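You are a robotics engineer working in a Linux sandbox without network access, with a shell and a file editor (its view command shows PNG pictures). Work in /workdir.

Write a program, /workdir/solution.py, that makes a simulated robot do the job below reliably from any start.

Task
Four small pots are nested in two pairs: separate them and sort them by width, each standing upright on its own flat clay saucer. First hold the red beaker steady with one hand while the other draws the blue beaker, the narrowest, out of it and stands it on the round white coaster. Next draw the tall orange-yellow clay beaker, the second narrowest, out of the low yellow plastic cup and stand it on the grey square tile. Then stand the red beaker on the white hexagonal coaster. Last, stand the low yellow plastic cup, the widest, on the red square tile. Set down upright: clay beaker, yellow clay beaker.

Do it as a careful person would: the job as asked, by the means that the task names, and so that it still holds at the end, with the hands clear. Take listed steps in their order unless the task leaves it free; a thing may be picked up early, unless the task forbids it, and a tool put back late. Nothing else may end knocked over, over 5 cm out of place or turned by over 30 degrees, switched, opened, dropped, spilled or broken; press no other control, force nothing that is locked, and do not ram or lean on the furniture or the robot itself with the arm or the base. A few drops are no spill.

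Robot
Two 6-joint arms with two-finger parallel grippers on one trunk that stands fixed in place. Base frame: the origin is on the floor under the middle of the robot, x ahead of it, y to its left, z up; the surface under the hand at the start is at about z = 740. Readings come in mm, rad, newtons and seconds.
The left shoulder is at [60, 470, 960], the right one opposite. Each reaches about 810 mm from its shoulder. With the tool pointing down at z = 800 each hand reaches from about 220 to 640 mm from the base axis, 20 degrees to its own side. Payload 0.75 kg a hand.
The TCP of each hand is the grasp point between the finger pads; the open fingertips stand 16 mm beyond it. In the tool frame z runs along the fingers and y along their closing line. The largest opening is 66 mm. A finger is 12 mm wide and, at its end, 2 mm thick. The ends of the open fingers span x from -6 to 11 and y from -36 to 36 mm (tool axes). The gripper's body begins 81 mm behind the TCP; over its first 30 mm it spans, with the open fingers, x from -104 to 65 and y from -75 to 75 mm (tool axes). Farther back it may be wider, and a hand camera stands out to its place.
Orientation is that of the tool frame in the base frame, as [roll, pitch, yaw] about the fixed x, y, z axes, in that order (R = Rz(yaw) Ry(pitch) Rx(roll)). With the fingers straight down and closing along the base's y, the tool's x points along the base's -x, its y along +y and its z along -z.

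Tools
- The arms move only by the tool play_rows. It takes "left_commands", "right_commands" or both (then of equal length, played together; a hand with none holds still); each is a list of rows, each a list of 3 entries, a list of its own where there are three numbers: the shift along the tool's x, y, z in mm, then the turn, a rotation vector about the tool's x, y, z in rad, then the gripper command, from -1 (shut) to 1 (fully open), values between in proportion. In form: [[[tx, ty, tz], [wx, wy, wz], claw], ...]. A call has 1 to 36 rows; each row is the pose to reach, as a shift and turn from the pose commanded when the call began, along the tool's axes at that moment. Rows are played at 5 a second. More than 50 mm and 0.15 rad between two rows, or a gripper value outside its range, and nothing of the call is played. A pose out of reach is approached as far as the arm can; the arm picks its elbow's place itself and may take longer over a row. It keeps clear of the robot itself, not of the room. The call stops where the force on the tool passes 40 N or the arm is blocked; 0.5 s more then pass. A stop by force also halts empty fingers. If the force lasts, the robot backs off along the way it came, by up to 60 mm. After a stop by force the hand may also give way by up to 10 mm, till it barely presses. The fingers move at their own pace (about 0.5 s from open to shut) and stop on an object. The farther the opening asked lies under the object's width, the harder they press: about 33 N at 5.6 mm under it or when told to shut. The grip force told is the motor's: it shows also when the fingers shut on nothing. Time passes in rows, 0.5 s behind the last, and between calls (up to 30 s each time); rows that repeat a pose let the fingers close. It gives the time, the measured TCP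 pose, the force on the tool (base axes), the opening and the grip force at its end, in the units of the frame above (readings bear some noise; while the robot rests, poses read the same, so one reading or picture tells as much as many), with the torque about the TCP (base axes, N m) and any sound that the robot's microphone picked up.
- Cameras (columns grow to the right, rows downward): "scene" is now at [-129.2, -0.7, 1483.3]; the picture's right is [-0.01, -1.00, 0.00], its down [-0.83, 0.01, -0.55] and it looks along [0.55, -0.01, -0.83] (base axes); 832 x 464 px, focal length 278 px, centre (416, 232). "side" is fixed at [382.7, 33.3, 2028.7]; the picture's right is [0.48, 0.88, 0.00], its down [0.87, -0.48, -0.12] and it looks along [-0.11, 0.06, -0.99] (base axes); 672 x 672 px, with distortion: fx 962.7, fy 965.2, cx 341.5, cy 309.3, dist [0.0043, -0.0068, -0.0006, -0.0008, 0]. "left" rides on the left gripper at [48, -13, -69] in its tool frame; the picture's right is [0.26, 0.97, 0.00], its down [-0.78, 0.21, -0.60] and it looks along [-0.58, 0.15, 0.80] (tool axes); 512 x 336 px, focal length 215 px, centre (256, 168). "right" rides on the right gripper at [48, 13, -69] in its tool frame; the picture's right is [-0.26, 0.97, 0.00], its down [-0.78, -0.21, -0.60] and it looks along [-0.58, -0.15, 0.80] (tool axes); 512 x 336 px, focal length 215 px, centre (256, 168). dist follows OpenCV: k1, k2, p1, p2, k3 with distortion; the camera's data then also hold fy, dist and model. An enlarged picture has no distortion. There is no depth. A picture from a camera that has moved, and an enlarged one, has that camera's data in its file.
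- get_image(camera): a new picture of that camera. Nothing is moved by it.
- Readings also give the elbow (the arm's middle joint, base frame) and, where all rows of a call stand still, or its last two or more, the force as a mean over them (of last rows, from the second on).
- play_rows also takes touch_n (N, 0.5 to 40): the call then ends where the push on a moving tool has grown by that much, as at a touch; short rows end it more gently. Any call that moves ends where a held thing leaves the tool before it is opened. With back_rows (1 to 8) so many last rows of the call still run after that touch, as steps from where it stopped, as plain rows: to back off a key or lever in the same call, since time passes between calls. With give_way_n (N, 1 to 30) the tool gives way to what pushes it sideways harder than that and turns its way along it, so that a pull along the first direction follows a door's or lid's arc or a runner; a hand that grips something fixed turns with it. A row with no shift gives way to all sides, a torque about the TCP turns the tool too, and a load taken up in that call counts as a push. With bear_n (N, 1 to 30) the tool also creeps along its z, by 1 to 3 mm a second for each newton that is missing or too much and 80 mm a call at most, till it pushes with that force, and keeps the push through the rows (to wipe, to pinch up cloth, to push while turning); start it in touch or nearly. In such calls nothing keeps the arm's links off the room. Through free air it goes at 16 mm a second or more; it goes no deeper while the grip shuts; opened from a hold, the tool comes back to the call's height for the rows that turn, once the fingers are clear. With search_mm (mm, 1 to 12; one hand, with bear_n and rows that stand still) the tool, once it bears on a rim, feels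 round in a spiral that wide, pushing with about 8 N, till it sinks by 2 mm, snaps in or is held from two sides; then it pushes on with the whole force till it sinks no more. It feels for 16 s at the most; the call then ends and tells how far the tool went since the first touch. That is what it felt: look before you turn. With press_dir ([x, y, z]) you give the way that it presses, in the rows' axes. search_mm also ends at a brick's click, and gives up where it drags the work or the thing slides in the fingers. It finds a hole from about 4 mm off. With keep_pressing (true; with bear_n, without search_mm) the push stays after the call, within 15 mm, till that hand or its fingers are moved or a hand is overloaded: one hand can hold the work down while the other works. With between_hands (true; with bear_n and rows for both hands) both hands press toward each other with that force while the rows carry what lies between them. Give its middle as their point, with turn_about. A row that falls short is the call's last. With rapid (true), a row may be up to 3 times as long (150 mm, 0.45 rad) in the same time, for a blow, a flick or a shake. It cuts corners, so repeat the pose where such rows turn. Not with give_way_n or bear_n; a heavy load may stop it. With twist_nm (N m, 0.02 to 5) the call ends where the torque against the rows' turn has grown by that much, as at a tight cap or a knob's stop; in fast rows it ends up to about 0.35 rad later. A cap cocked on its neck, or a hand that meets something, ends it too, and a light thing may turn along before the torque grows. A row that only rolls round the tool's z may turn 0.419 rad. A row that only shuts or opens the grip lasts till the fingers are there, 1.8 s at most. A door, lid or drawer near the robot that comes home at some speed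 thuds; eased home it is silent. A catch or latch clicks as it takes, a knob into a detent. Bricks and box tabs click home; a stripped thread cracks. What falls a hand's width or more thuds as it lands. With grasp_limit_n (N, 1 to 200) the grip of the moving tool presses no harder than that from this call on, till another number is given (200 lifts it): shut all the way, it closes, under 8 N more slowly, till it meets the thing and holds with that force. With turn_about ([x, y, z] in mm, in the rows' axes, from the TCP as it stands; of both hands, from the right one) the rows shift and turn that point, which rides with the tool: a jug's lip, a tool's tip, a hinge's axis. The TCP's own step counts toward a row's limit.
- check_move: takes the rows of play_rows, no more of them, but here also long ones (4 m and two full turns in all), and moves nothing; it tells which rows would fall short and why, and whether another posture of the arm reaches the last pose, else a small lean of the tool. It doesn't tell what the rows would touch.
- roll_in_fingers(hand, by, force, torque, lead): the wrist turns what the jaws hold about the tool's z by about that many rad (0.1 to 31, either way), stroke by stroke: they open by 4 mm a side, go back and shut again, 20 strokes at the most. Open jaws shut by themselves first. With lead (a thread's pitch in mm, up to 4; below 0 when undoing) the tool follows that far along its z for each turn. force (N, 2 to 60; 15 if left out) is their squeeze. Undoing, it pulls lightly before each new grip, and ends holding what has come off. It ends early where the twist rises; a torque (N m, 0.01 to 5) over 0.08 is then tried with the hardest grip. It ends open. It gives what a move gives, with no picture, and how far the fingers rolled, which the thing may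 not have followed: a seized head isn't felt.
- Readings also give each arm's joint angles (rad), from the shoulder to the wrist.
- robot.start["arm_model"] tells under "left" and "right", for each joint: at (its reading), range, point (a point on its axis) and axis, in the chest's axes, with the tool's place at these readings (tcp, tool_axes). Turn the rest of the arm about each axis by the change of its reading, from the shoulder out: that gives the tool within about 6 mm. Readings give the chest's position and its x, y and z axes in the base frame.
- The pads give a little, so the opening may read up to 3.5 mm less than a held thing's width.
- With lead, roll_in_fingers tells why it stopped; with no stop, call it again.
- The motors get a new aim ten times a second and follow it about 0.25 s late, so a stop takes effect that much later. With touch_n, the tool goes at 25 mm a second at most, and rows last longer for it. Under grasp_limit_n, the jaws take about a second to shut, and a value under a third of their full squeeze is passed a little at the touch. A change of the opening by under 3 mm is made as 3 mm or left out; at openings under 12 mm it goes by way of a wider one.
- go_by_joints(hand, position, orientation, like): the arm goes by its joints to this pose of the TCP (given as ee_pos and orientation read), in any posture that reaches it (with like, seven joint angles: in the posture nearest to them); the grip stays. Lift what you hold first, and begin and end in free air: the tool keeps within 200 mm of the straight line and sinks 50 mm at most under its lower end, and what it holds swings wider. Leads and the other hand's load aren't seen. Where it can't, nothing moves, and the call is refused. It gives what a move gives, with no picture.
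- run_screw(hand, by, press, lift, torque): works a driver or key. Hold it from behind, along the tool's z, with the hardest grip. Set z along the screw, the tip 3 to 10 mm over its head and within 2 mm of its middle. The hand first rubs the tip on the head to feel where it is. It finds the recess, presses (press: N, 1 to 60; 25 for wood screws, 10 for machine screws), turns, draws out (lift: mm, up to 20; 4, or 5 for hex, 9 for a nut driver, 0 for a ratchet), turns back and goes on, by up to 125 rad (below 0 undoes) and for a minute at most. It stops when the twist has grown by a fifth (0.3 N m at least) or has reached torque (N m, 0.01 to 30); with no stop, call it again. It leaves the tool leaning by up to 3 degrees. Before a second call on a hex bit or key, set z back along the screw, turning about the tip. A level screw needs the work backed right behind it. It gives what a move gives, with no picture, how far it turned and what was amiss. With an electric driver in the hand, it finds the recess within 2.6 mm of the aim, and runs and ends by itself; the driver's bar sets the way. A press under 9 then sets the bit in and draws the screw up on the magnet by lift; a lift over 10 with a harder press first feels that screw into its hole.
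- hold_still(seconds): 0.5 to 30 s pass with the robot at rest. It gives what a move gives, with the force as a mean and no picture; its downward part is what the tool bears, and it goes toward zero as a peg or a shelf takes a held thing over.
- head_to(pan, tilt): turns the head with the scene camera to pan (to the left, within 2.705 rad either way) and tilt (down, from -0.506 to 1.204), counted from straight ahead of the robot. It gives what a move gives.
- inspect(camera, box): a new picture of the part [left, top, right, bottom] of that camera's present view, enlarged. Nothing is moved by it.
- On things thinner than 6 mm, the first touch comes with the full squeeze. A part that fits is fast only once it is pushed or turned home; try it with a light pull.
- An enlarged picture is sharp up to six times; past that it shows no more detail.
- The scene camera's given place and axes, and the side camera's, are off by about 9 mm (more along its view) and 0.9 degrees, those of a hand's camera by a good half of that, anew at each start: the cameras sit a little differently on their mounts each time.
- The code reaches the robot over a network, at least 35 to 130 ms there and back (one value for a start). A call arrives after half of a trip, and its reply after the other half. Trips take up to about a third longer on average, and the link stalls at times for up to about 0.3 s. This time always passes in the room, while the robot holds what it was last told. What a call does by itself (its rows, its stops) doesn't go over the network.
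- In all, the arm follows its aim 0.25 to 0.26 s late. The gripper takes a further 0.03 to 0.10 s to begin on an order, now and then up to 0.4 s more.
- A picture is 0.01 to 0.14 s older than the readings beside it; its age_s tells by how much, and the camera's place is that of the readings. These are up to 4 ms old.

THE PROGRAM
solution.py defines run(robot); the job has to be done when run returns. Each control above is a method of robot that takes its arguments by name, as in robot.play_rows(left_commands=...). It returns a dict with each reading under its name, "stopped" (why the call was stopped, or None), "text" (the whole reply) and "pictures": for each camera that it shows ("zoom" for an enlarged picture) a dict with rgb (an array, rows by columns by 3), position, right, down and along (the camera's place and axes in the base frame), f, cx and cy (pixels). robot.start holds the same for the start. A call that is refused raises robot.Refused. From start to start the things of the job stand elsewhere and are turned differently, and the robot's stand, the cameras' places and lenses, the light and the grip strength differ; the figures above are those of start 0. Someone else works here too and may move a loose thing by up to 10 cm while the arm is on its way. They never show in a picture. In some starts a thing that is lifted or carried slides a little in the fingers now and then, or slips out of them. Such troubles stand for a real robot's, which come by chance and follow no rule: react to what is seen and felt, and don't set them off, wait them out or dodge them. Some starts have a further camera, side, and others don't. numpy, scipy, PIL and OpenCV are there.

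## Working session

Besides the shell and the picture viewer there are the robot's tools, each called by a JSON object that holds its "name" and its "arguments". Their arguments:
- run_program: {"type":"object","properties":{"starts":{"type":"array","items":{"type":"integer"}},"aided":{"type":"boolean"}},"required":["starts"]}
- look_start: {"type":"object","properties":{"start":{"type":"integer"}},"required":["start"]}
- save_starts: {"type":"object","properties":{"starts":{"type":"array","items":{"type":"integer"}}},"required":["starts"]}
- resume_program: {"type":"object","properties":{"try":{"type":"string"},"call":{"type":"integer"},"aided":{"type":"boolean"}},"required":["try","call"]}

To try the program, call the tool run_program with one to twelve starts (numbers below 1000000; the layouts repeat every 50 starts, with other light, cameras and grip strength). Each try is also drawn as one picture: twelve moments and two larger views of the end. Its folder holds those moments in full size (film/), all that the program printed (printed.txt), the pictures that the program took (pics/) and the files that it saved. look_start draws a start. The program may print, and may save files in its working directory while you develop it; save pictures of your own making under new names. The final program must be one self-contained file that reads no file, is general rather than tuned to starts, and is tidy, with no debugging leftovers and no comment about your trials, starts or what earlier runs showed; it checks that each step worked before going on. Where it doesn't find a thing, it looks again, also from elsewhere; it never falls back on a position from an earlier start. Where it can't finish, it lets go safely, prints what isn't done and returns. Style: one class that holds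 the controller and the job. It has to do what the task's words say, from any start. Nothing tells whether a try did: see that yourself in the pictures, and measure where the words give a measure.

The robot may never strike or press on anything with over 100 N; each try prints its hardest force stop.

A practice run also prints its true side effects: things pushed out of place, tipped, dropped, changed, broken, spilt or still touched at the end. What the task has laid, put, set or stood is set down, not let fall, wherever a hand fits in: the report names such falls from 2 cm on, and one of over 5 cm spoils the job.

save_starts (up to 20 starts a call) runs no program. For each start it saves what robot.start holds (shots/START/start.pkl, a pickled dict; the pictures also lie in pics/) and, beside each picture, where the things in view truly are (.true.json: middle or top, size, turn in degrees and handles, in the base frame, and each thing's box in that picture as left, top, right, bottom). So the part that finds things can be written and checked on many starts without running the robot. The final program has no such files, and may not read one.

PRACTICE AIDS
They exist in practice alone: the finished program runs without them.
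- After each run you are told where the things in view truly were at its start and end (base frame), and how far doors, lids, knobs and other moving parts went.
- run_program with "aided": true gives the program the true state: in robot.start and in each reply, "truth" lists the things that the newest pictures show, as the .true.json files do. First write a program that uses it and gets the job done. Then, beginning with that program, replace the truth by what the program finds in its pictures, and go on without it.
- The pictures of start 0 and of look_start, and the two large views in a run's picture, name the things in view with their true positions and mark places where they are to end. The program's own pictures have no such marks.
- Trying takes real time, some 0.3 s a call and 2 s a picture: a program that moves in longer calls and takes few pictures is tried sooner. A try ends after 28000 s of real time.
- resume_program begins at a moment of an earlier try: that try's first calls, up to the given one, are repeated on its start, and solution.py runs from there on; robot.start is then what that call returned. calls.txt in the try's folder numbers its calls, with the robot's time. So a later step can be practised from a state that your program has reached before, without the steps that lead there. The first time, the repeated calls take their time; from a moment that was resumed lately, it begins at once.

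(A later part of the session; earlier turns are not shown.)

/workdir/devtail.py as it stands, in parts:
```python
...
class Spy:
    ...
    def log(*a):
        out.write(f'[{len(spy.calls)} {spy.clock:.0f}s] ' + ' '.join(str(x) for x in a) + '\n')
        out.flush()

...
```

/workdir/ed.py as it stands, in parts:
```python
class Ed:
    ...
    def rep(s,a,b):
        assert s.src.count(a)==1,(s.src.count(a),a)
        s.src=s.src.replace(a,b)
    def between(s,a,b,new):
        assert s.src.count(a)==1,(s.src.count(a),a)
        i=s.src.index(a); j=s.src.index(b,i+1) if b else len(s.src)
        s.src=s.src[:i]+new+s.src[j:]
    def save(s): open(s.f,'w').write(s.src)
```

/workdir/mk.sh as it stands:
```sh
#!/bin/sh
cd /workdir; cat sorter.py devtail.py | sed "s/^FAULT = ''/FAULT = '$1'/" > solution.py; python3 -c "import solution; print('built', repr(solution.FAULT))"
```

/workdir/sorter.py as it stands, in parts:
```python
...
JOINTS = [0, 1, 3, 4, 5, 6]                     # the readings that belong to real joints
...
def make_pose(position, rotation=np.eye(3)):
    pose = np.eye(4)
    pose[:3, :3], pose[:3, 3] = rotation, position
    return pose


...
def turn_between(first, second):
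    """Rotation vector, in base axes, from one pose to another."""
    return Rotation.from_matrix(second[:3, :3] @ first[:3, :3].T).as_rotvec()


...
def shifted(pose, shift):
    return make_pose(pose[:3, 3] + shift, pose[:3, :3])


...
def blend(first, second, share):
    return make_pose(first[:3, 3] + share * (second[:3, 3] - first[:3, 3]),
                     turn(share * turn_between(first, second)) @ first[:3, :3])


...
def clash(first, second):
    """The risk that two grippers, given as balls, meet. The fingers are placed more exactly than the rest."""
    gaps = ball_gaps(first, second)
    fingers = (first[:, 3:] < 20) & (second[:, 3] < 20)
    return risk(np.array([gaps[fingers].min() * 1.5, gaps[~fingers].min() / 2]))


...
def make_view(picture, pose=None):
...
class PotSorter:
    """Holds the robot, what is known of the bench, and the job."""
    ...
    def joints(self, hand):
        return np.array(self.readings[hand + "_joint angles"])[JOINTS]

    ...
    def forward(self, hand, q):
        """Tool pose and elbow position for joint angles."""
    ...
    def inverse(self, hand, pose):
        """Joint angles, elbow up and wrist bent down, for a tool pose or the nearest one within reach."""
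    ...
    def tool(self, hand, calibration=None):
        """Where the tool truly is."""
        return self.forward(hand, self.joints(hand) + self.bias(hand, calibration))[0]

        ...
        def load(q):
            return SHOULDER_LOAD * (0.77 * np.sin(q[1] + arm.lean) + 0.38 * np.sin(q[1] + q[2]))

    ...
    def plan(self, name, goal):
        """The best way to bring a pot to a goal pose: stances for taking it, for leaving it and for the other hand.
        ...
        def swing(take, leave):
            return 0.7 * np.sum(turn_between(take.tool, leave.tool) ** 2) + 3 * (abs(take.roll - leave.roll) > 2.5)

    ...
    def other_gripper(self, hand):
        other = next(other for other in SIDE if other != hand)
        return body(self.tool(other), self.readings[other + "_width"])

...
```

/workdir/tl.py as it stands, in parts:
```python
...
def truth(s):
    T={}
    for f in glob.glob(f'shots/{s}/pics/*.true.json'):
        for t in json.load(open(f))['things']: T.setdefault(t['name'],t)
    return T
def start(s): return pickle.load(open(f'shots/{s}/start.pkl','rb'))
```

```bash
cd /workdir && python3 summ.py 028
```

```text
028_start2001 323 off 2 2 0 2 nomatch 9 sup [0.66 0.69] settle6 4
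      82:STOP stopped in row 5 (left hand): the held thing left the tool; the comman
      [82 134s] PRINT the left arm was stopped: stopped in row 5 (left hand): the held thing left the tool; the commanded pose
028_start2002 249 off 1 2 1 3 nomatch 2 sup [0.8  0.83] settle6 4
028_start2004 255 off 1 1 1 1 nomatch 10 sup [0.72 0.75] settle6 1
028_start2005 238 off 0 3 0 1 nomatch 0 sup [0.76 0.89] settle6 0
028_start2006 239 off 2 1 1 2 nomatch 3 sup [0.81 0.82] settle6 1
028_start2008 236 off 2 2 2 2 nomatch 1 sup [0.84 0.84] settle6 1
      174:red tilt 13
028_start2009 227 off 1 1 1 3 nomatch 6 sup [0.76 0.77] settle6 1
028_start2010 307 off 1 1 2 2 nomatch 10 sup [0.77 0.83] settle6 0
      89:STOP stopped in row 7 (left hand): the held thing left the tool; the comman
      [89 144s] PRINT the left arm was stopped: stopped in row 7 (left hand): the held thing left the tool; the commanded pose
028_start2012 295 off 1 3 1 4 nomatch 6 sup [0.78 0.82] settle6 1
      80:STOP stopped in row 6 (left hand): the held thing left the tool; the comman
      [80 130s] PRINT the left arm was stopped: stopped in row 6 (left hand): the held thing left the tool; the commanded pose
028_start2013 240 off 3 1 1 0 nomatch 7 sup [0.82 0.84] settle6 0
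028_start2015 238 off 3 1 2 4 nomatch 3 sup [0.74 0.81] settle6 2
028_start2016 236 off 1 1 0 3 nomatch 5 sup [0.07 0.74] settle6 0
```

```bash
cd /workdir; cat devtail.py; cat replay.py; grep -n "0\.07" runs/028_start2016/log.txt | head
```

```text
# ======================= dev tail =======================
import pickle, traceback
NM = {'red': 'red clay beaker', 'blue': 'blue clay beaker', 'orange': 'yellow clay beaker', 'yellow': 'yellow slip cup',
      'round': 'round clay coaster', 'hexagon': 'hexagonal clay coaster', 'grey': 'damp clay tile', 'tile': 'red clay ornament'}
np.set_printoptions(suppress=True, linewidth=200)


class Spy:
    def __init__(s, robot):
        s.robot, s.start, s.Refused, s.calls, s.truth, s.clock = robot, robot.start, robot.Refused, [], {}, 0
        s.note(robot.start)

    def note(s, r):
        for t in r.get('truth') or []:
            s.truth[t['name']] = t
        s.clock = r.get('clock', s.clock)

    def __getattr__(s, name):
        def call(**kw):
            try:
                r = getattr(s.robot, name)(**kw)
            except s.Refused as e:
                s.calls.append((name, kw, str(e)))
                raise
            s.calls.append((name, kw, r))
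            s.note(r)
            return r
        return call


def instrument(P, spy, out):
    def log(*a):
        out.write(f'[{len(spy.calls)} {spy.clock:.0f}s] ' + ' '.join(str(x) for x in a) + '\n')
        out.flush()

    def err(n, pose):
        t = spy.truth.get(NM[n])
        if t is None:
            return ''
        mid = place(pose, [0, 0, height(n) / 2 if n in POTS else 3.5])
        return f"err {(mid - t['centre']).round(1)} tilt {np.degrees(np.arccos(min(pose[2, 2], 1))):.1f}/{t.get('tilt', 0)}"

    def wrap(name, before=None, after=None):
        if not hasattr(P, name):
            return
        f = getattr(P, name)

        def g(*a, **k):
            if before:
                before(*a, **k)
            r = f(*a, **k)
            if after:
                after(r, *a, **k)
            return r
        setattr(P, name, g)

    def d(st):
        z = st.tool[:3, 2]
        return f"{st.hand} h{np.degrees(np.arctan2(z[1], z[0])):.0f} t{np.degrees(np.arccos(-z[2])):.0f} c{st.cost:.1f}"

    last = {}
    wrap('fit', after=lambda r, n, *a, **k: (last.update(r=r), last.setdefault('all', []).append(r)))
    wrap('move', after=lambda r, h, *p, **k: log('  move', h, p[-1][:3, 3].round(), 'off', (P.tool(h)[:3, 3] - p[-1][:3, 3]).round(1),
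         np.degrees(np.linalg.norm(turn_between(P.tool(h), p[-1]))).round(1), 'F', P.readings[h + '_ft_force']))
    wrap('settle', before=lambda *a: last.update(n=len(spy.calls)), after=lambda r, h, p, *a, **k: len(spy.calls) > last['n'] and log('  settle', h, len(spy.calls) - last['n'], 'off(tool)', ((P.tool(h)[:3, 3] - p[:3, 3]) @ p[:3, :3]).round(1)))
    wrap('hand_view', before=lambda h: last.update(t=P.tool(h)),
         after=lambda r, h: log('  view', h, r.matched, (P.tool(h)[:3, 3] - last['t'][:3, 3]).round(1)))
    wrap('match_fingers', after=lambda r, h, v: log('fingers', h, r, P.calibration[MOUNT[h]][:3].round(1)))
    wrap('track', after=lambda r, n, v, *a: len(v) > 1 and log('  track', n, r, f"shown {last['r'].shown:.2f} sup {last['r'].support:.2f}", err(n, last['r'].pose)))
    wrap('update', after=lambda r, *a: log('update', *[f'\n      {n} {p[:3, 3].round()} {err(n, p)}' for n, p in P.poses.items()]))
    wrap('measure_load', before=lambda *a: last.update(all=[]), after=lambda r, h, *a: last.update(r=max(last['all'], key=lambda r: r.support)) or log(len(last['all']) * ' ' if len(last['all']) == 1 else 'MULTI', '  load', P.arms[h].load, f"shown {last['r'].shown:.2f} sup {last['r'].support:.2f}",
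         err(P.arms[h].load, last['r'].pose), 'in hand', P.arms[h].grip[:3, 3].round(1), 'foot z', P.poses[P.arms[h].load][2, 3].round(1)))
    wrap('set_fingers', after=lambda r, h, o, **k: log('  fingers', h, o, P.readings[h + '_width'], P.readings[h + '_gripper_force']))
    wrap('plan', after=lambda p, n, *a: log('PLAN', n, p.cost < np.inf and f"{p.cost:.1f} {d(p.take)} > {d(p.leave)} " + (d(p.hold) if p.hold else '')))
    wrap('hollowness', after=lambda r, n, p, v: log('  hollow', n, round(r, 3), p[:3, 2].round(2)))
    wrap('adopt', before=lambda n, r, v: last.update(r=r), after=lambda _, n, r, v: len(v) > 1 and np.abs(r.nudge * v[0].doubt).max() > 1 and log('  nudge', (r.nudge * v[0].doubt).round(1)))
    wrap('fit_resting', after=lambda r, n, *a, **k: last.update(r=r))
    import builtins
    globals()['print'] = lambda *a: (log('PRINT', *a), builtins.print(str(a[0])[-110:]))
    for name in ('grasp', 'lift', 'set_down', 'examine', 'detour', 'rescue', 'survey', 'calibrate'):
        wrap(name, before=lambda *a, name=name, **k: log(name.upper(), *[x for x in a if isinstance(x, str)]))
    return log


FAULT = ''


def inject(P, log):
    """dev only: rehearse the recovery by letting a pot go in mid-carry"""
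    rng = np.random.default_rng(int(abs(sum(P.readings['left_ee_pos']) * 10)) + len(FAULT))
    carry, todo = P.carry, {n for n in POTS if n in FAULT}

    if 'any' in FAULT:
        todo = set(rng.choice(list(POTS), 2, replace=False, p=[.35, .35, .2, .1]))

    def faulty(hand, tool):
        arm = P.arms[hand]
        if arm.load not in todo:
            return carry(hand, tool)
        todo.remove(arm.load)
        start = P.tool(hand)
        p = blend(start, shifted(tool, UP * (start[2, 3] - tool[2, 3])), rng.uniform(0.15, 0.7))
        if 'tip' in FAULT:
            p = shifted(p, UP * 15) @ make_pose(0, about_y(rng.choice([-0.6, 0.0, 0.3])) @ turn([rng.choice([-0.6, 0.6]), 0, 0]))
        P.move(hand, shifted(start, UP * 15), p)
        P.set_fingers(hand, OPEN)
        P.set_fingers(hand, 0)
        log('FAULT drop', arm.load)
        raise Trouble('dropped on purpose')
    P.carry = faulty


def run(robot):
    spy = Spy(robot)
    P = PotSorter(spy)
    log = instrument(P, spy, open('log.txt', 'w'))
    if FAULT:
        inject(P, log)
    try:
        P.work()
    except Exception:
        log(traceback.format_exc())
        print(traceback.format_exc()[-300:])
    pickle.dump((robot.start, spy.calls), open('log.pkl', 'wb'))
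"""offline replay of a run with the current sorter.py; stops at call `upto` or when the calls diverge"""
import pickle,sys; import sorter; from sorter import *; from mont import *
np.set_printoptions(suppress=True,linewidth=200,precision=2)
class End(BaseException): pass
class Fake:
    class Refused(Exception): pass
    def __init__(s,d,upto): s.start,s.calls=pickle.load(open(f'runs/{d}/log.pkl','rb')); s.k=0; s.upto=upto
    def __getattr__(s,name):
        def call(**kw):
            if s.k>=min(s.upto,len(s.calls)) or s.calls[s.k][0]!=name: raise End()
            s.k+=1; return s.calls[s.k-1][2]
        return call
def state(d,upto):
    """calibrated controller at a call, made by feeding all hand pictures in order (independent of job logic)"""
    rb=Fake(d,upto); P=PotSorter(rb); V={h:[] for h in SIDE}; Z=[]; done=set(); P.views=[]
    for k,(n,kw,r) in enumerate(rb.calls[:upto]):
        if isinstance(r,str): continue
        if 'left_ee_pos' in r:
            b={h:P.joints(h) for h in SIDE}; P.readings=r
            for h in SIDE: P.loosen(h,np.linalg.norm(P.joints(h)-b[h]))
        elif n=='get_image' and kw['camera']=='scene': P.scene=make_view(r['pictures']['scene'])
        elif n=='inspect':
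            z=make_view(r['pictures']['zoom']); z=seen_from(z,z.pose@small_pose(P.calibration[SCENE]))
            if z.f<1500:
                Z.append(z)
                if len(Z)%4==0:
                    v=top_view(Z[-4:]); P.wood['scene']=wood_colour(v); P.bench=P.read_scene(v); P.back=clutter_front(v)
                    if P.map is None: P.map=P.bench; P.map.grain=grain(v.light,v.wood)
                    else: P.update(P.bench)
            else: P.views.append(P.read_scene(z))
        elif n=='get_image':
            h=kw['camera']; rb.k=k; v=P.hand_view(h); V[h].append(v); P.views.append(v)
            if h not in done and sum(w.matched for w in V[h])>=4 and P.match_fingers(h,V[h]): done.add(h)
    return P
def draw(P,name,pose,v,reach=2.):
    im=np.ascontiguousarray(np.clip(v.rgb*1.3,0,255).astype(np.uint8)); pts,nr=outline(v,place(pose,surface(name)),96); cl=P.visible(name,v,pts,nr)
    px,sc=project(v,pts),v.f/depth(v,pts); off,fall=find_edges(v.signal[name],px,nr,sc,reach)
    for p,c,o,f in zip(px,cl,off,fall):
        if np.abs(p).max()<3000: cv2.circle(im,tuple(p.round().astype(int)),2,(90,90,90) if not c else (0,255,0) if f>.25 and abs(o)<1.5 else (255,0,255),-1)
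    return im
78:[78 125s] MULTI   load blue shown 0.61 sup 0.07 err [-0.1 15.7 -6. ] tilt 28.0/1 in hand [44.6  0.3 53.3] foot z 746.5
```

```bash
cd /workdir && cat summ.py; grep -n -i "plan\|carry" runs/028_start2008/log.txt | head -20; grep -n -i "plan" runs/026_start1121/log.txt
```

```text
import sys,glob,re,pickle,numpy as np
exec(open('devtail.py').read().split('np.set_print')[0].split('traceback\n')[1])
G={'blue':'round','orange':'grey','red':'hexagon','yellow':'tile'}
for d in sorted(glob.glob(f'runs/{sys.argv[1]}_*'),key=lambda d:int(d.split('start')[1])):
    L=open(d+'/log.txt').read().split('\n'); st,calls=pickle.load(open(d+'/log.pkl','rb'))
    T={}; ev=[]
    for k,(n,kw,r) in enumerate([('',{},st)]+calls):
        if isinstance(r,str): ev.append(f'{k}:REFUSED {r[:60]}'); continue
        if r.get('stopped'): ev.append(f"{k}:STOP {r['stopped'][:70]}")
        for t in r.get('truth') or []:
            for a,b in NM.items():
                if b==t['name']:
                    if a in T and (a not in G or min(last[h+'_width'] for h in ('left','right'))>64) and np.linalg.norm(np.subtract(t['centre'],T[a]['centre']))>6: ev.append(f"{k}:{a} moved {np.subtract(t['centre'],T[a]['centre']).round()}")
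                    if a in G and t.get('tilt',0)>8 and abs(T.get(a,{}).get('tilt',0)-t['tilt'])>5: ev.append(f"{k}:{a} tilt {t['tilt']}")
                    T[a]=t
        if 'left_width' in r: last=r
    res=[f"{np.linalg.norm(np.subtract(T[a]['centre'],T[b]['centre'])[:2]):.0f}"+(f"(t{T[a]['tilt']})" if T[a].get('tilt',0)>3 else '') for a,b in G.items()] if T else ''
    sup=[float(m.group(1)) for l in L for m in [re.search(r'shown (?:0\.[2-9]|[1-9]\.)\d+ sup ([\d.]+)',l)] if m and 'False' not in l]
    print(d[5:],len(calls),'off',*res,'nomatch',sum('view' in l and 'False' in l for l in L),'sup',np.sort(sup)[:2],'settle6',sum(bool(re.search(r'settle \w+ 6',l)) for l in L))
    for l in L:
        if 'PRINT' in l: ev.append(l[:120])
    for x in ev: print('     ',x)
34:[30 57s] PLAN blue 13.9 left h-130 t40 c0.9 > left h-80 t40 c1.1 right h50 t58 c6.6
114:[109 172s] PLAN orange 1.1 right h120 t20 c0.4 > right h100 t20 c0.5 
170:[153 228s] PLAN red 3.6 left h50 t20 c1.8 > left h60 t20 c1.7 
223:[194 275s] PLAN yellow 3.3 left h-120 t30 c2.0 > left h-110 t30 c1.2 
34:[30 60s] PLAN blue 16.3 left h-80 t40 c3.7 > left h-90 t40 c1.1 right h100 t58 c6.6
117:[100 164s] PLAN orange 3.5 right h110 t20 c0.9 > right h50 t20 c1.7 
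177:[151 233s] PLAN red 5.7 left h140 t30 c1.5 > left h50 t30 c2.5 
228:[193 307s] PLAN yellow 7.3 left h-110 t30 c2.9 > left h-30 t30 c3.0 
```

```bash
cd /workdir && sed -n 60,95p runs/028_start2016/log.txt | cut -c1-170; echo; sed -n 170,215p runs/028_start2008/log.txt | cut -c1-170
```

```text
[61 109s]   move left [363. 132. 861.] off [ 1.7 -2.   0.7] 0.4 F [2.7, -1.2, -0.1]
[62 110s]   settle left 1 off(tool) [0.3 0.2 0.8]
[63 110s]   view left True [-0.4  0.3  0.1]
[64 110s]   track red True shown 0.80 sup 0.96 err [-0.2  2.  -0.5] tilt 0.0/0
[64 110s]   track blue True shown 0.53 sup 1.00 err [0.1 2.9 0.3] tilt 0.0/0
[65 113s]   move left [366. 118. 815.] off [-0.  -0.6  0.5] 0.4 F [-1.4, 1.1, 0.0]
[66 113s]   view left True [ 0.5 -0.8 -0. ]
[67 113s]   track red True shown 0.82 sup 1.00 err [-0.2  2.2 -0.5] tilt 0.0/0
[67 113s]   track blue True shown 0.40 sup 1.00 err [0.4 2.5 0.3] tilt 0.0/0
[70 118s]   settle left 3 off(tool) [ 0.5 -0.5 -0.3]
[71 120s]   move left [370.  94. 815.] off [-0.1  0.8 -2.1] 0.4 F [-0.9, 1.5, -1.6]
[73 122s]   settle left 2 off(tool) [0.3 0.1 0.8]
[74 122s]   view left False [0. 0. 0.]
[75 122s]   track red True shown 0.53 sup 0.98 err [-0.3  1.6 -0.5] tilt 0.0/0
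[75 122s]   track blue True shown 0.17 sup 1.00 err [-0.1  3.   0.3] tilt 0.0/0
[76 125s]   fingers left 0 43.2 33.1
[76 125s] LIFT left blue
[77 125s]   view left True [0.3 0.  0.5]
[78 125s] MULTI   load blue shown 0.61 sup 0.07 err [-0.1 15.7 -6. ] tilt 28.0/1 in hand [44.6  0.3 53.3] foot z 746.5
[79 128s]   move left [370.  92. 883.] off [-1.7  3.3 -6.5] 0.7 F [-2.4, 3.8, -2.7]
[80 128s]   view left True [ 0.9  0.6 -0.4]
[81 128s]     load blue shown 0.73 sup 0.99 err [ 1.8  2.7 -3.1] tilt 1.3/1 in hand [43.5 -0.8 55.7] foot z 805.6
[81 128s] SET_DOWN
[82 134s]   move left [371. 260. 846.] off [-1.2 -1.4  2. ] 0.6 F [-5.8, -0.5, -5.4]
[83 134s]   view left True [-1.3 -0.5  1.6]
[84 134s]     load blue shown 1.20 sup 0.94 err [-0.2  2.1 -0.2] tilt 1.5/2 in hand [43.6 -1.  54.7] foot z 779.5
[84 134s]   track round True shown 0.77 sup 1.00 err [-1.2  2.5  0.5] tilt 0.0/0
[85 136s]   move left [368. 260. 826.] off [ 1.2 -2.4  1.5] 0.4 F [-3.5, 0.0, -1.3]
[86 138s]   settle left 1 off(tool) [0.  0.2 0.2]
[87 138s]   view left True [0.  0.1 0. ]
[88 138s]     load blue shown 1.14 sup 0.94 err [-0.6  2.8  0.4] tilt 0.6/0 in hand [43.5 -0.9 54.8] foot z 756.1
[88 138s]   track round True shown 0.94 sup 1.00 err [-1.1  2.8  0.5] tilt 0.0/0
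[89 139s]   move left [369. 260. 821.] off [-0.6  1.1 -0.7] 0.2 F [-6.7, 0.5, -0.5]
[93 145s]   settle left 4 off(tool) [ 0.4 -0.3  0.3]
[94 145s]   view left True [-0.  -0.2  0.4]
[95 145s]     load blue shown 1.18 sup 0.96 err [-0.1  2.7  0.2] tilt 0.4/1 in hand [43.4 -0.9 55.3] foot z 750.9

[153 228s] PLAN red 3.6 left h50 t20 c1.8 > left h60 t20 c1.7 
[153 228s] GRASP red
[154 235s]   move left [355. 182. 900.] off [-1.1  1.1  0.6] 0.6 F [-0.3, -2.4, -0.9]
[155 235s]   view left True [1.2 0.3 0.6]
[156 235s]   track red True shown 1.78 sup 1.00 err [-3.9  5.9 -0.5] tilt 0.0/0
[157 238s]   move left [354. 183. 833.] off [ 0.9 -0.4 -1. ] 0.2 F [3.1, -6.3, -2.2]
[158 239s]   settle left 1 off(tool) [0.6 0.1 1.3]
[159 239s]   view left True [-0.2 -0.9  0.9]
[160 239s]   track red True shown 1.40 sup 0.99 err [-4.   5.4 -0.5] tilt 0.0/0
[161 242s]   move left [352. 179. 777.] off [ 1.2 -0.4  1.3] 0.2 F [4.5, -8.0, -1.0]
[162 243s]   settle left 1 off(tool) [ 0.5  0.3 -1.9]
[163 243s]   view left True [-0.4 -0.2 -0.6]
[164 243s]   track red True shown 1.00 sup 0.99 err [-3.7  5.8 -0.5] tilt 0.0/0
[166 246s]   settle left 2 off(tool) [-0.2 -0.1 -2.1]
[167 248s]   move left [368. 198. 777.] off [-1.5  0.3 -0.4] 0.2 F [0.5, 1.3, -0.8]
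[168 250s]   settle left 1 off(tool) [ 0.6 -0.1 -0.3]
[169 250s]   view left True [-0.1  0.1 -0.6]
[170 250s]   track red True shown 1.01 sup 1.00 err [-3.7  5.3 -0.5] tilt 0.0/0
[171 252s]   fingers left 0 52.7 33.5
[171 252s] LIFT left red
[172 252s]   view left True [ 0.  -0.  -0.2]
[173 252s]     load red shown 0.86 sup 1.00 err [-2.6  5.8 -1.1] tilt 0.4/0 in hand [12.5 -0.2 35.2] foot z 739.4
[174 254s]   move left [368. 198. 812.] off [-0.5  1.  -2.2] 0.6 F [-4.5, 5.0, -3.8]
[175 254s]   view left True [-0.2 -0.3 -0.3]
[176 254s]     load red shown 1.14 sup 0.94 err [-3.5  4.6  1. ] tilt 6.8/13 in hand [27.9 -0.3 51.7] foot z 751.7
[176 254s] SET_DOWN
[177 258s]   move left [471. 293. 834.] off [-1.9  1.1 -7.8] 0.9 F [-2.7, 1.7, -7.4]
[178 258s]   view left True [ 0.5  0.2 -0.3]
[179 258s]     load red shown 1.16 sup 1.00 err [-5.1  6.5 -1.5] tilt 2.4/6 in hand [28.6 -0.6 52.6] foot z 766.0
[179 258s]   track hexagon True shown 0.82 sup 1.00 err [-6.3  7.   0.5] tilt 0.0/0
[180 260s]   move left [469. 291. 816.] off [ 2.6 -2.1  7.6] 1.0 F [7.8, -5.6, -1.1]
[181 262s]   settle left 1 off(tool) [0.5 0.3 0.6]
[182 262s]   view left True [-0.2  0.3  0. ]
[183 262s]     load red shown 0.96 sup 1.00 err [-4.8  6.3 -1.2] tilt 0.4/3 in hand [28.8 -0.5 52.5] foot z 755.3
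[183 262s]   track hexagon True shown 0.82 sup 0.94 err [-6.6  6.8  0.5] tilt 0.0/0
[184 264s]   move left [469. 290. 811.] off [-1.  -0.6  1.6] 0.3 F [-0.6, 0.1, -0.9]
[185 264s]   view left True [ 0.4 -0.1 -0.3]
[186 264s]     load red shown 0.98 sup 1.00 err [-4.7  7.  -1. ] tilt 0.3/3 in hand [28.7 -0.6 52.5] foot z 752.5
[186 264s]   track hexagon True shown 0.83 sup 0.93 err [-6.4  6.6  0.5] tilt 0.0/0
[187 266s]   move left [469. 290. 805.] off [ 2.9 -0.1  0.8] 0.2 F [5.2, -2.5, 0.6]
[188 268s]   fingers left 66.0 66.0 0.0
[189 270s]   move left [472. 289. 851.] off [-2.1  0.7 -2.9] 0.5 F [5.5, -5.0, -2.1]
[190 275s]   move left [333. 429. 997.] off [ 2.  -0.6  1.7] 0.3 F [3.7, 0.5, -1.9]
[190 275s] SURVEY
[194 275s] update 
      red [473. 290. 747.] err [-5.2  6.9  0.5] tilt 0.0/0 
```

```bash
cd /workdir && cat t31.py; echo; cat t36.py; sed -n 177,215p runs/026_start1121/log.txt | cut -c1-170; ls runs | grep 1121
```

```text
"""carry paths of blue and orange on the saved layouts: corner, strain, joint steps, clearance"""
import time,sys; from sorter import *; from tl import *
exec(open('devtail.py').read().split('np.set_print')[0].split('traceback\n')[1])
def put(P,h,tool,w=66):
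    q=np.zeros(7); q[JOINTS]=P.inverse(h,tool); P.readings={**P.readings,h+'_joint angles':q,h+'_width':w}
for s in range(int(sys.argv[1]),int(sys.argv[2])):
    T=truth(s); P=PotSorter(Record(start=start(s))); P.scene=make_view(P.readings['pictures']['scene'])
    P.poses={n:make_pose([*T[NM[n]]['centre'][:2],T[NM[n]]['foot_top_z'][0]]) for n in THINGS}; out=[]
    for n in ('blue','orange'):
        for h in SIDE: put(P,h,P.parking(h))
        p=P.plan(n,P.goal(n)); h=p.take.hand; o=POTS[n].outer; up=UP*(height(o)-POTS[o].floor+19)
        if p.hold: put(P,p.hold.hand,p.hold.tool,54)
        put(P,h,shifted(p.take.tool,up),44); a=P.arms[h]; a.load=n; a.grip=p.take.grip; P.poses[n]=P.tool(h)@a.grip
        goal=P.placing(h,p.leave.pose,CARRY_HEIGHT,p.leave.tool); c=P.way_out(h,goal); got=[]
        P.move=lambda hand,*ps,**k: got.extend(ps); t0=time.time(); P.carry(h,goal)
        Q=np.array([P.inverse(h,x) for x in [P.tool(h)]+got]); b=goal[:2,3]-P.tool(h)[:2,3]; v=c[0][:2,3]-P.tool(h)[:2,3] if c else None
        foot=[(x@a.grip)[2,3] for x in got]
        out.append(f"{n[0]} {h[0]} bear {np.degrees(np.arctan2(b[1],b[0])):.0f} out {np.degrees(np.arctan2(v[1],v[0])) if c else np.nan:.0f} n{len(got)} str {max(P.strain(h,x) for x in got):.1f} dq {np.abs(np.diff(Q,axis=0)).max():.2f} unclear {sum(not P.is_clear(h,x) for x in got)} z {max(foot):.0f} tilt {max(np.degrees(np.arccos(min((x@a.grip)[2,2],1))) for x in got):.0f} {time.time()-t0:.1f}s")
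        a.load=None; P.poses[n]=P.goal(n)
    print(s,' | '.join(out))

"""old vs new plans: true least gap along the real approach and let-go path"""
import time,sys,importlib; from tl import *
import numpy as np
NM={'red':'red clay beaker','blue':'blue clay beaker','orange':'yellow clay beaker','yellow':'yellow slip cup','round':'round clay coaster','hexagon':'hexagonal clay coaster','grey':'damp clay tile','tile':'red clay ornament'}
import sorter as N
def mingap(P,st,spared,take):
    s,e,t=st.pose@N.approach(st.grip)
    way=[N.raised(s),s,e,t,N.shifted(t,N.UP*70)] if take else [t,N.raised(t)]
    balls=np.concatenate([N.body(N.blend(a,b,x)) for a,b in zip(way,way[1:]) for x in np.linspace(0,1,9)])
    return P.gaps(balls,spared)[:-1].min(),balls
def hd(st):
    z=st.tool[:3,2]; return f"{st.hand[0]}{np.degrees(np.arctan2(z[1],z[0])):.0f}/{np.degrees(np.arccos(-z[2])):.0f}"
for s in range(int(sys.argv[1]),int(sys.argv[2])):
  for mod in sys.argv[3:]:
    M=importlib.import_module(mod)
    T=truth(s); P=M.PotSorter(M.Record(start=start(s))); P.scene=M.make_view(P.readings['pictures']['scene'])
    P.poses={n:M.make_pose([*T[NM[n]]['centre'][:2],T[NM[n]]['foot_top_z'][0]]) for n in M.THINGS}
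    out=[]; t0=time.time()
    for n in M.POTS:
        p=P.plan(n,P.goal(n)); grp=[n]+([M.POTS[n].outer] if P.nested(n) else [])
        if p.cost==np.inf: out.append(n+' NONE')
        else:
            g1,b1=mingap(P,p.take,grp,1); g2,b2=mingap(P,p.leave,[n],0)
            x=f"{p.cost:4.1f} {hd(p.take)}>{hd(p.leave)} g{g1:.0f},{g2:.0f}"
            if p.hold: x+=f" H{hd(p.hold)} g{mingap(P,p.hold,grp,1)[0]:.0f} x{N.ball_gaps(np.r_[b1,b2],N.body(p.hold.tool,55)).min():.0f}"
            out.append(x)
        P.poses[n]=P.goal(n)
    print(s,mod[-3:],' | '.join(out),round(time.time()-t0,1),flush=True)
[151 233s] PLAN red 5.7 left h140 t30 c1.5 > left h50 t30 c2.5 
[151 233s] GRASP red
[153 248s]   move left [295. 126. 900.] off [ 1.   0.1 -1.2] 0.1 F [4.4, -7.7, -0.4]
[154 248s]   view left True [ 0.6  0.3 -1.2]
[155 248s]   track red True shown 1.69 sup 0.99 err [-0.6  3.  -0.5] tilt 0.0/0
[156 251s]   move left [295. 125. 829.] off [ 0.2 -1.   1.6] 0.1 F [4.4, -4.1, -0.1]
[157 251s]   view left True [-1.1 -0.3  0.3]
[158 251s]   track red True shown 2.00 sup 1.00 err [-0.4  2.6 -0.5] tilt 0.0/0
[159 253s]   settle left 1 off(tool) [ 0.7 -0.3 -0.9]
[160 255s]   move left [291. 129. 777.] off [-1.1  0.7 -0.4] 0.4 F [3.8, -4.8, -3.1]
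[161 255s]   view left True [ 0.4 -1.   0.7]
[162 255s]   track red True shown 1.62 sup 0.99 err [-0.4  2.5 -0.5] tilt 0.0/0
[163 257s]   move left [272. 144. 777.] off [ 1.3 -1.2  1.9] 0.6 F [4.4, -9.2, -1.5]
[164 257s]   view left True [-0.2  0.1  0.1]
[165 257s]   track red True shown 1.17 sup 0.99 err [-0.1  2.6 -0.5] tilt 0.0/0
[166 260s]   fingers left 0 53.0 32.9
[166 260s] LIFT left red
[167 260s]   view left True [ 0.1 -0.3 -0.1]
[168 260s]     load red shown 1.02 sup 1.00 err [ 0.7  1.9 -0.7] tilt 1.4/0 in hand [17.7  0.1 35.2] foot z 739.8
[169 263s]   move left [274. 143. 814.] off [ 0.3  0.5 -0.9] 0.4 F [1.9, -2.9, -3.8]
[170 263s]   view left True [-0.1  0.1 -0.8]
[171 263s]     load red shown 1.09 sup 1.00 err [ 0.6  1.8 -0.8] tilt 3.1/2 in hand [17.9  1.2 33.2] foot z 774.7
[171 263s] SET_DOWN
[174 286s]   move left [394. 206. 813.] off [-0.5 -0.9 -2.1] 0.2 F [4.0, -4.2, -1.7]
[175 286s]   view left True [-0.4 -1.  -0.5]
[176 286s]     load red shown 0.79 sup 1.00 err [-0.7  3.2 -3.3] tilt 2.7/1 in hand [19.6  2.  31.3] foot z 773.2
[176 286s]   track hexagon True shown 0.54 sup 1.00 err [-2.5  2.8  0.5] tilt 0.0/0
[177 288s]   move left [395. 205. 793.] off [-0.4 -0.   0.4] 0.3 F [2.7, -3.8, -1.0]
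[178 288s]   view left True [-0.3 -0.5 -1. ]
[179 288s]     load red shown 0.50 sup 1.00 err [-1.4  2.9 -3.1] tilt 1.0/4 in hand [20.   2.2 30.9] foot z 755.4
[179 288s]   track hexagon True shown 0.44 sup 0.98 err [-3.   2.2  0.5] tilt 0.0/0
[180 291s]   move left [395. 205. 788.] off [ 0.7 -1.  -0.2] 0.2 F [1.1, -0.4, -2.6]
[182 294s]   settle left 2 off(tool) [ 0.  -0.4  1. ]
[183 294s]   view left True [ 0.1 -0.8 -0. ]
[184 294s]     load red shown 0.50 sup 1.00 err [-1.3  3.2 -3.3] tilt 0.1/5 in hand [20.2  2.2 30.7] foot z 750.2
[184 294s]   track hexagon True shown 0.36 sup 0.94 err [-2.9  2.2  0.5] tilt 0.0/0
[185 296s]   move left [395. 205. 782.] off [-0.8  0.3  1.3] 0.4 F [-0.2, -0.8, -3.1]
[186 297s]   fingers left 66.0 66.0 0.0
[187 299s]   move left [394. 206. 828.] off [ 0.6 -0.3  1.6] 0.3 F [1.1, -1.0, -2.1]
026_start1121
027_start1121
```

```bash
cd /workdir && cat > t47.py <<'EOF'
import pickle,numpy as np
np.set_printoptions(suppress=True,linewidth=200,precision=2)
from sorter import *
st,calls=pickle.load(open('runs/026_start1121/log.pkl','rb'))
for k in range(168,176):
    n,kw,r=calls[k]
    if 'left_joint angles' in r: print(k+1,n,len(kw.get('left_commands',[])),np.array(r['left_joint angles'])[JOINTS],r['left_ee_pos'],r['left_orientation'])
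P=PotSorter(Record(start=st)); print(P.arms['left'].limits)
a=P.forward('left',np.array(calls[168][2]['left_joint angles'])[JOINTS])[0]; b=P.forward('left',np.array(calls[173][2]['left_joint angles'])[JOINTS])[0]
for s in np.linspace(0,1,11): print(P.inverse('left',blend(a,b,s)))
EOF
python3 t47.py
```

```text
169 play_rows 8 [ 0.96  0.69  1.47  0.05  1.48 -2.9 ] [275.7, 141.7, 810.3] [-3.06, 0.49, -0.675]
172 play_rows 35 [ 0.97  0.63  1.54 -0.2   1.34 -1.06] [319.1, 159.5, 813.6] [-2.889, -0.326, 0.988]
173 play_rows 34 [ 0.96  0.59  1.63 -0.4   1.2   0.37] [354.1, 175.5, 815.7] [2.724, -0.166, 2.382]
174 play_rows 34 [ 0.94  0.54  1.77 -0.69  0.98  2.24] [395.7, 193.3, 815.1] [-3.024, 0.548, -2.245]
[[-3.05  3.05]
 [-1.82  1.22]
 [ 0.03  3.11]
 [-3.05  3.05]
 [-1.83  2.2 ]
 [-3.05  3.05]]
[ 0.96  0.69  1.47  0.05  1.48 -2.9 ]
[ 0.97  0.7   1.44 -0.02  1.49 -3.02]
[ 0.98  0.71  1.44 -0.1   1.49  3.14]
[ 0.98  0.7   1.45 -0.18  1.47  3.02]
[ 0.99  0.69  1.47 -0.26  1.44  2.89]
[ 0.99  0.68  1.5  -0.33  1.39  2.78]
[ 0.99  0.66  1.54 -0.4   1.33  2.66]
[ 0.98  0.63  1.59 -0.48  1.26  2.55]
[ 0.97  0.6   1.65 -0.55  1.17  2.44]
[ 0.96  0.57  1.71 -0.62  1.08  2.34]
[ 0.93  0.54  1.78 -0.69  0.98  2.24]
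```

```bash
cd /workdir && cat ed.py && cat > edit26.py <<'EOF'
from ed import Ed
e = Ed()
e.rep('''def robust_fit(''', '''def swing(first, second):
    """How awkward it is to bring a load from one stance to another. It tilts where a joint goes the long way round."""
    long_way = np.abs(first.joints - second.joints).max() > 2.5
    return 0.7 * np.sum(turn_between(first.tool, second.tool) ** 2) + 9 * long_way


def robust_fit(''')
e.rep('''        roll = self.inverse(hand, tool)[3]
        return Record(hand=hand, pose=pose, grip=grip, tool=tool, roll=roll, balls=balls, cost=cost)
''', '''        joints = self.inverse(hand, tool)
        return Record(hand=hand, pose=pose, grip=grip, tool=tool, joints=joints, balls=balls, cost=cost)
''')
e.rep('''        def swing(take, leave):
            return 0.7 * np.sum(turn_between(take.tool, leave.tool) ** 2) + 3 * (abs(take.roll - leave.roll) > 2.5)

''', '')
e.rep('''        arm, other = self.arms[hand], self.other_gripper(hand)
        for goal in goals:''', '''        arm, other = self.arms[hand], self.other_gripper(hand)
        now = Record(tool=self.tool(hand), joints=self.joints(hand))
        for goal in goals:''')
e.rep('''                costs = [stance.cost + clash(stance.balls, other) if stance else np.inf for stance in stances]
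''', '''                costs = [stance.cost + clash(stance.balls, other) + swing(now, stance) if stance else np.inf
                         for stance in stances]
''')
e.save()
EOF
python3 edit26.py && cat > t48.py <<'EOF'
"""plans and carry tilt on saved layouts with things moved at random"""
import time,sys,importlib; from tl import *
import numpy as np
NM={'red':'red clay beaker','blue':'blue clay beaker','orange':'yellow clay beaker','yellow':'yellow slip cup','round':'round clay coaster','hexagon':'hexagonal clay coaster','grey':'damp clay tile','tile':'red clay ornament'}
def hd(st):
    z=st.tool[:3,2]; return f"{st.hand[0]}{np.degrees(np.arctan2(z[1],z[0])):.0f}/{np.degrees(np.arccos(-z[2])):.0f}"
for s in range(int(sys.argv[1]),int(sys.argv[2])):
  for mod in sys.argv[3:]:
    M=importlib.import_module(mod); rng=np.random.default_rng(s)
    T=truth(s); P=M.PotSorter(M.Record(start=start(s))); P.scene=M.make_view(P.readings['pictures']['scene'])
    P.poses={n:M.make_pose([*T[NM[n]]['centre'][:2],T[NM[n]]['foot_top_z'][0]]) for n in M.THINGS}
    P.back=P.poses['red'][0,3]+200
    out=[]
    for n in M.POTS:
        p=P.plan(n,P.goal(n))
        if p.cost==np.inf: out.append(n+' NONE')
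        else:
            h=p.take.hand; path=P.between(h,M.shifted(p.take.tool,M.UP*45),M.shifted(p.leave.tool,M.UP*28),np.linspace(0,1,21))
            tilt=max(np.degrees(np.arccos(min((x@p.take.grip)[2,2],1))) for x in path)
            dq=np.abs(np.diff([P.inverse(h,x) for x in path],axis=0)).max()
            out.append(f"{p.cost:4.1f} {hd(p.take)}>{hd(p.leave)}"+(f" TILT{tilt:.0f}" if tilt>3 else '')+(f" DQ{dq:.2f}" if dq>.2 else ''))
        P.poses[n]=P.goal(n)
    print(s,mod[-3:],' | '.join(out),flush=True)
EOF
(python3 t48.py 0 20 sorter_027 sorter > /tmp/a.txt &) ; python3 t48.py 20 40 sorter_027 sorter > /tmp/b.txt; sleep 20; cat /tmp/a.txt /tmp/b.txt | awk '{k=$1; l=$0; $2=""; if (k==pk) { if ($0!=pl || l ~ /TILT|DQ|NONE/) {print pf; print l} } pk=k; pl=$0; pf=l}'; wc -l /tmp/a.txt /tmp/b.txt
```

```text
class Ed:
    def __init__(s,f='sorter.py'): s.f=f; s.src=open(f).read()
    def rep(s,a,b):
        assert s.src.count(a)==1,(s.src.count(a),a)
        s.src=s.src.replace(a,b)
    def between(s,a,b,new):
        assert s.src.count(a)==1,(s.src.count(a),a)
        i=s.src.index(a); j=s.src.index(b,i+1) if b else len(s.src)
        s.src=s.src[:i]+new+s.src[j:]
    def save(s): open(s.f,'w').write(s.src)

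0 027 13.1 l-90/40>l-90/40 |  1.2 r130/20>r120/20 |  3.5 l-10/10>l-20/10 |  4.4 l-130/20>l-120/20
  40 /tmp/a.txt
  40 /tmp/b.txt
  80 total
```

```bash
cd /workdir && sed -e 's/^    P.back=.*/    P.back=P.poses["red"][0,3]+200\n    for grp in (["red","blue"],["yellow","orange"],["round"],["grey"],["hexagon"],["tile"]):\n        for _ in range(50):\n            a=rng.uniform(0,6.28); d=rng.uniform(20,100)*np.array([np.cos(a),np.sin(a),0]); q=P.poses[grp[0]][:3,3]+d\n            if 245<q[0]<P.back-45 and all(np.linalg.norm(q[:2]-P.poses[o][:2,3])>85 for o in P.poses if o not in grp):\n                for g in grp: P.poses[g]=M.shifted(P.poses[g],d)\n                break/' t48.py > t49.py; (python3 t49.py 0 20 sorter_027 sorter > /tmp/a.txt &) ; python3 t49.py 20 40 sorter_027 sorter > /tmp/b.txt; sleep 25; cat /tmp/a.txt /tmp/b.txt | awk '{k=$1; l=$0; $2=""; if (NR>1 && k==pk) { if ($0!=pl || l ~ /TILT|DQ|NONE/) {print pf; print l} } pk=k; pl=$0; pf=l}'; wc -l /tmp/a.txt /tmp/b.txt
```

```text
6 027 blue NONE |  1.2 r120/20>r110/20 |  3.6 l-10/10>l-10/10 |  4.1 r120/30>r90/30
6 ter blue NONE |  1.2 r120/20>r110/20 |  3.6 l-10/10>l-10/10 |  4.1 r120/30>r90/30
8 027 blue NONE |  1.6 r110/30>r80/30 |  4.4 l60/20>l60/20 |  3.5 l-110/30>l-100/30
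8 ter blue NONE |  1.6 r110/30>r80/30 |  4.4 l60/20>l60/20 |  3.5 l-110/30>l-100/30
15 027 blue NONE |  1.5 r120/20>r90/20 |  2.0 l-120/20>l-110/20 |  3.9 r120/20>r120/20
15 ter blue NONE |  1.5 r120/20>r90/20 |  2.0 l-120/20>l-110/20 |  3.9 r120/20>r120/20
18 027 33.6 l-90/40>l-90/40 |  1.4 r130/20>r110/20 |  6.1 l-110/20>l-20/20 |  5.6 l-30/20>l-30/20
18 ter 33.6 l-90/40>l-90/40 |  1.4 r130/20>r110/20 |  6.3 l-110/20>l-30/20 |  5.6 l-30/20>l-30/20
21 027 blue NONE |  2.2 r120/20>r100/20 |  5.5 l-90/10>l-20/10 |  9.0 l-100/30>l-30/30
21 ter blue NONE |  2.2 r120/20>r100/20 |  5.5 l-90/10>l-20/10 |  9.0 l-100/30>l-30/30
23 027 blue NONE |  1.5 r120/20>r100/20 |  5.0 r90/30>r30/30 |  5.5 r30/20>r20/20
23 ter blue NONE |  1.5 r120/20>r100/20 |  5.0 r90/30>r30/30 |  5.5 r30/20>r20/20
27 027 36.9 l-50/50>l-90/50 TILT53 DQ0.40 |  1.4 r120/20>r120/20 |  4.9 l40/10>l10/10 |  5.9 r120/30>r60/30
27 ter 37.6 l-50/50>l-30/50 |  1.4 r120/20>r120/20 |  4.9 l40/10>l10/10 |  5.9 r120/30>r60/30
30 027 blue NONE |  2.1 r120/20>r100/20 |  2.5 l-130/20>l-120/20 |  6.5 r120/30>r30/30
30 ter blue NONE |  2.1 r120/20>r100/20 |  2.5 l-130/20>l-120/20 |  6.6 r120/30>r40/30
32 027 blue NONE |  1.5 r120/20>r120/20 |  3.0 l-10/10>l-20/10 |  3.9 r130/30>r120/30
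32 ter blue NONE |  1.5 r120/20>r120/20 |  3.0 l-10/10>l-20/10 |  3.9 r130/30>r120/30
37 027 blue NONE |  1.5 r120/20>r110/20 |  3.9 l-130/30>l-90/30 |  5.7 l-100/30>l-40/30
37 ter blue NONE |  1.5 r120/20>r110/20 |  3.9 l-130/30>l-90/30 |  5.7 l-100/30>l-40/30
  40 /tmp/a.txt
  40 /tmp/b.txt
  80 total
```

```bash
cd /workdir; ./mk.sh; awk 'length>120' sorter.py | wc -l
```

```text
built ''
0
```

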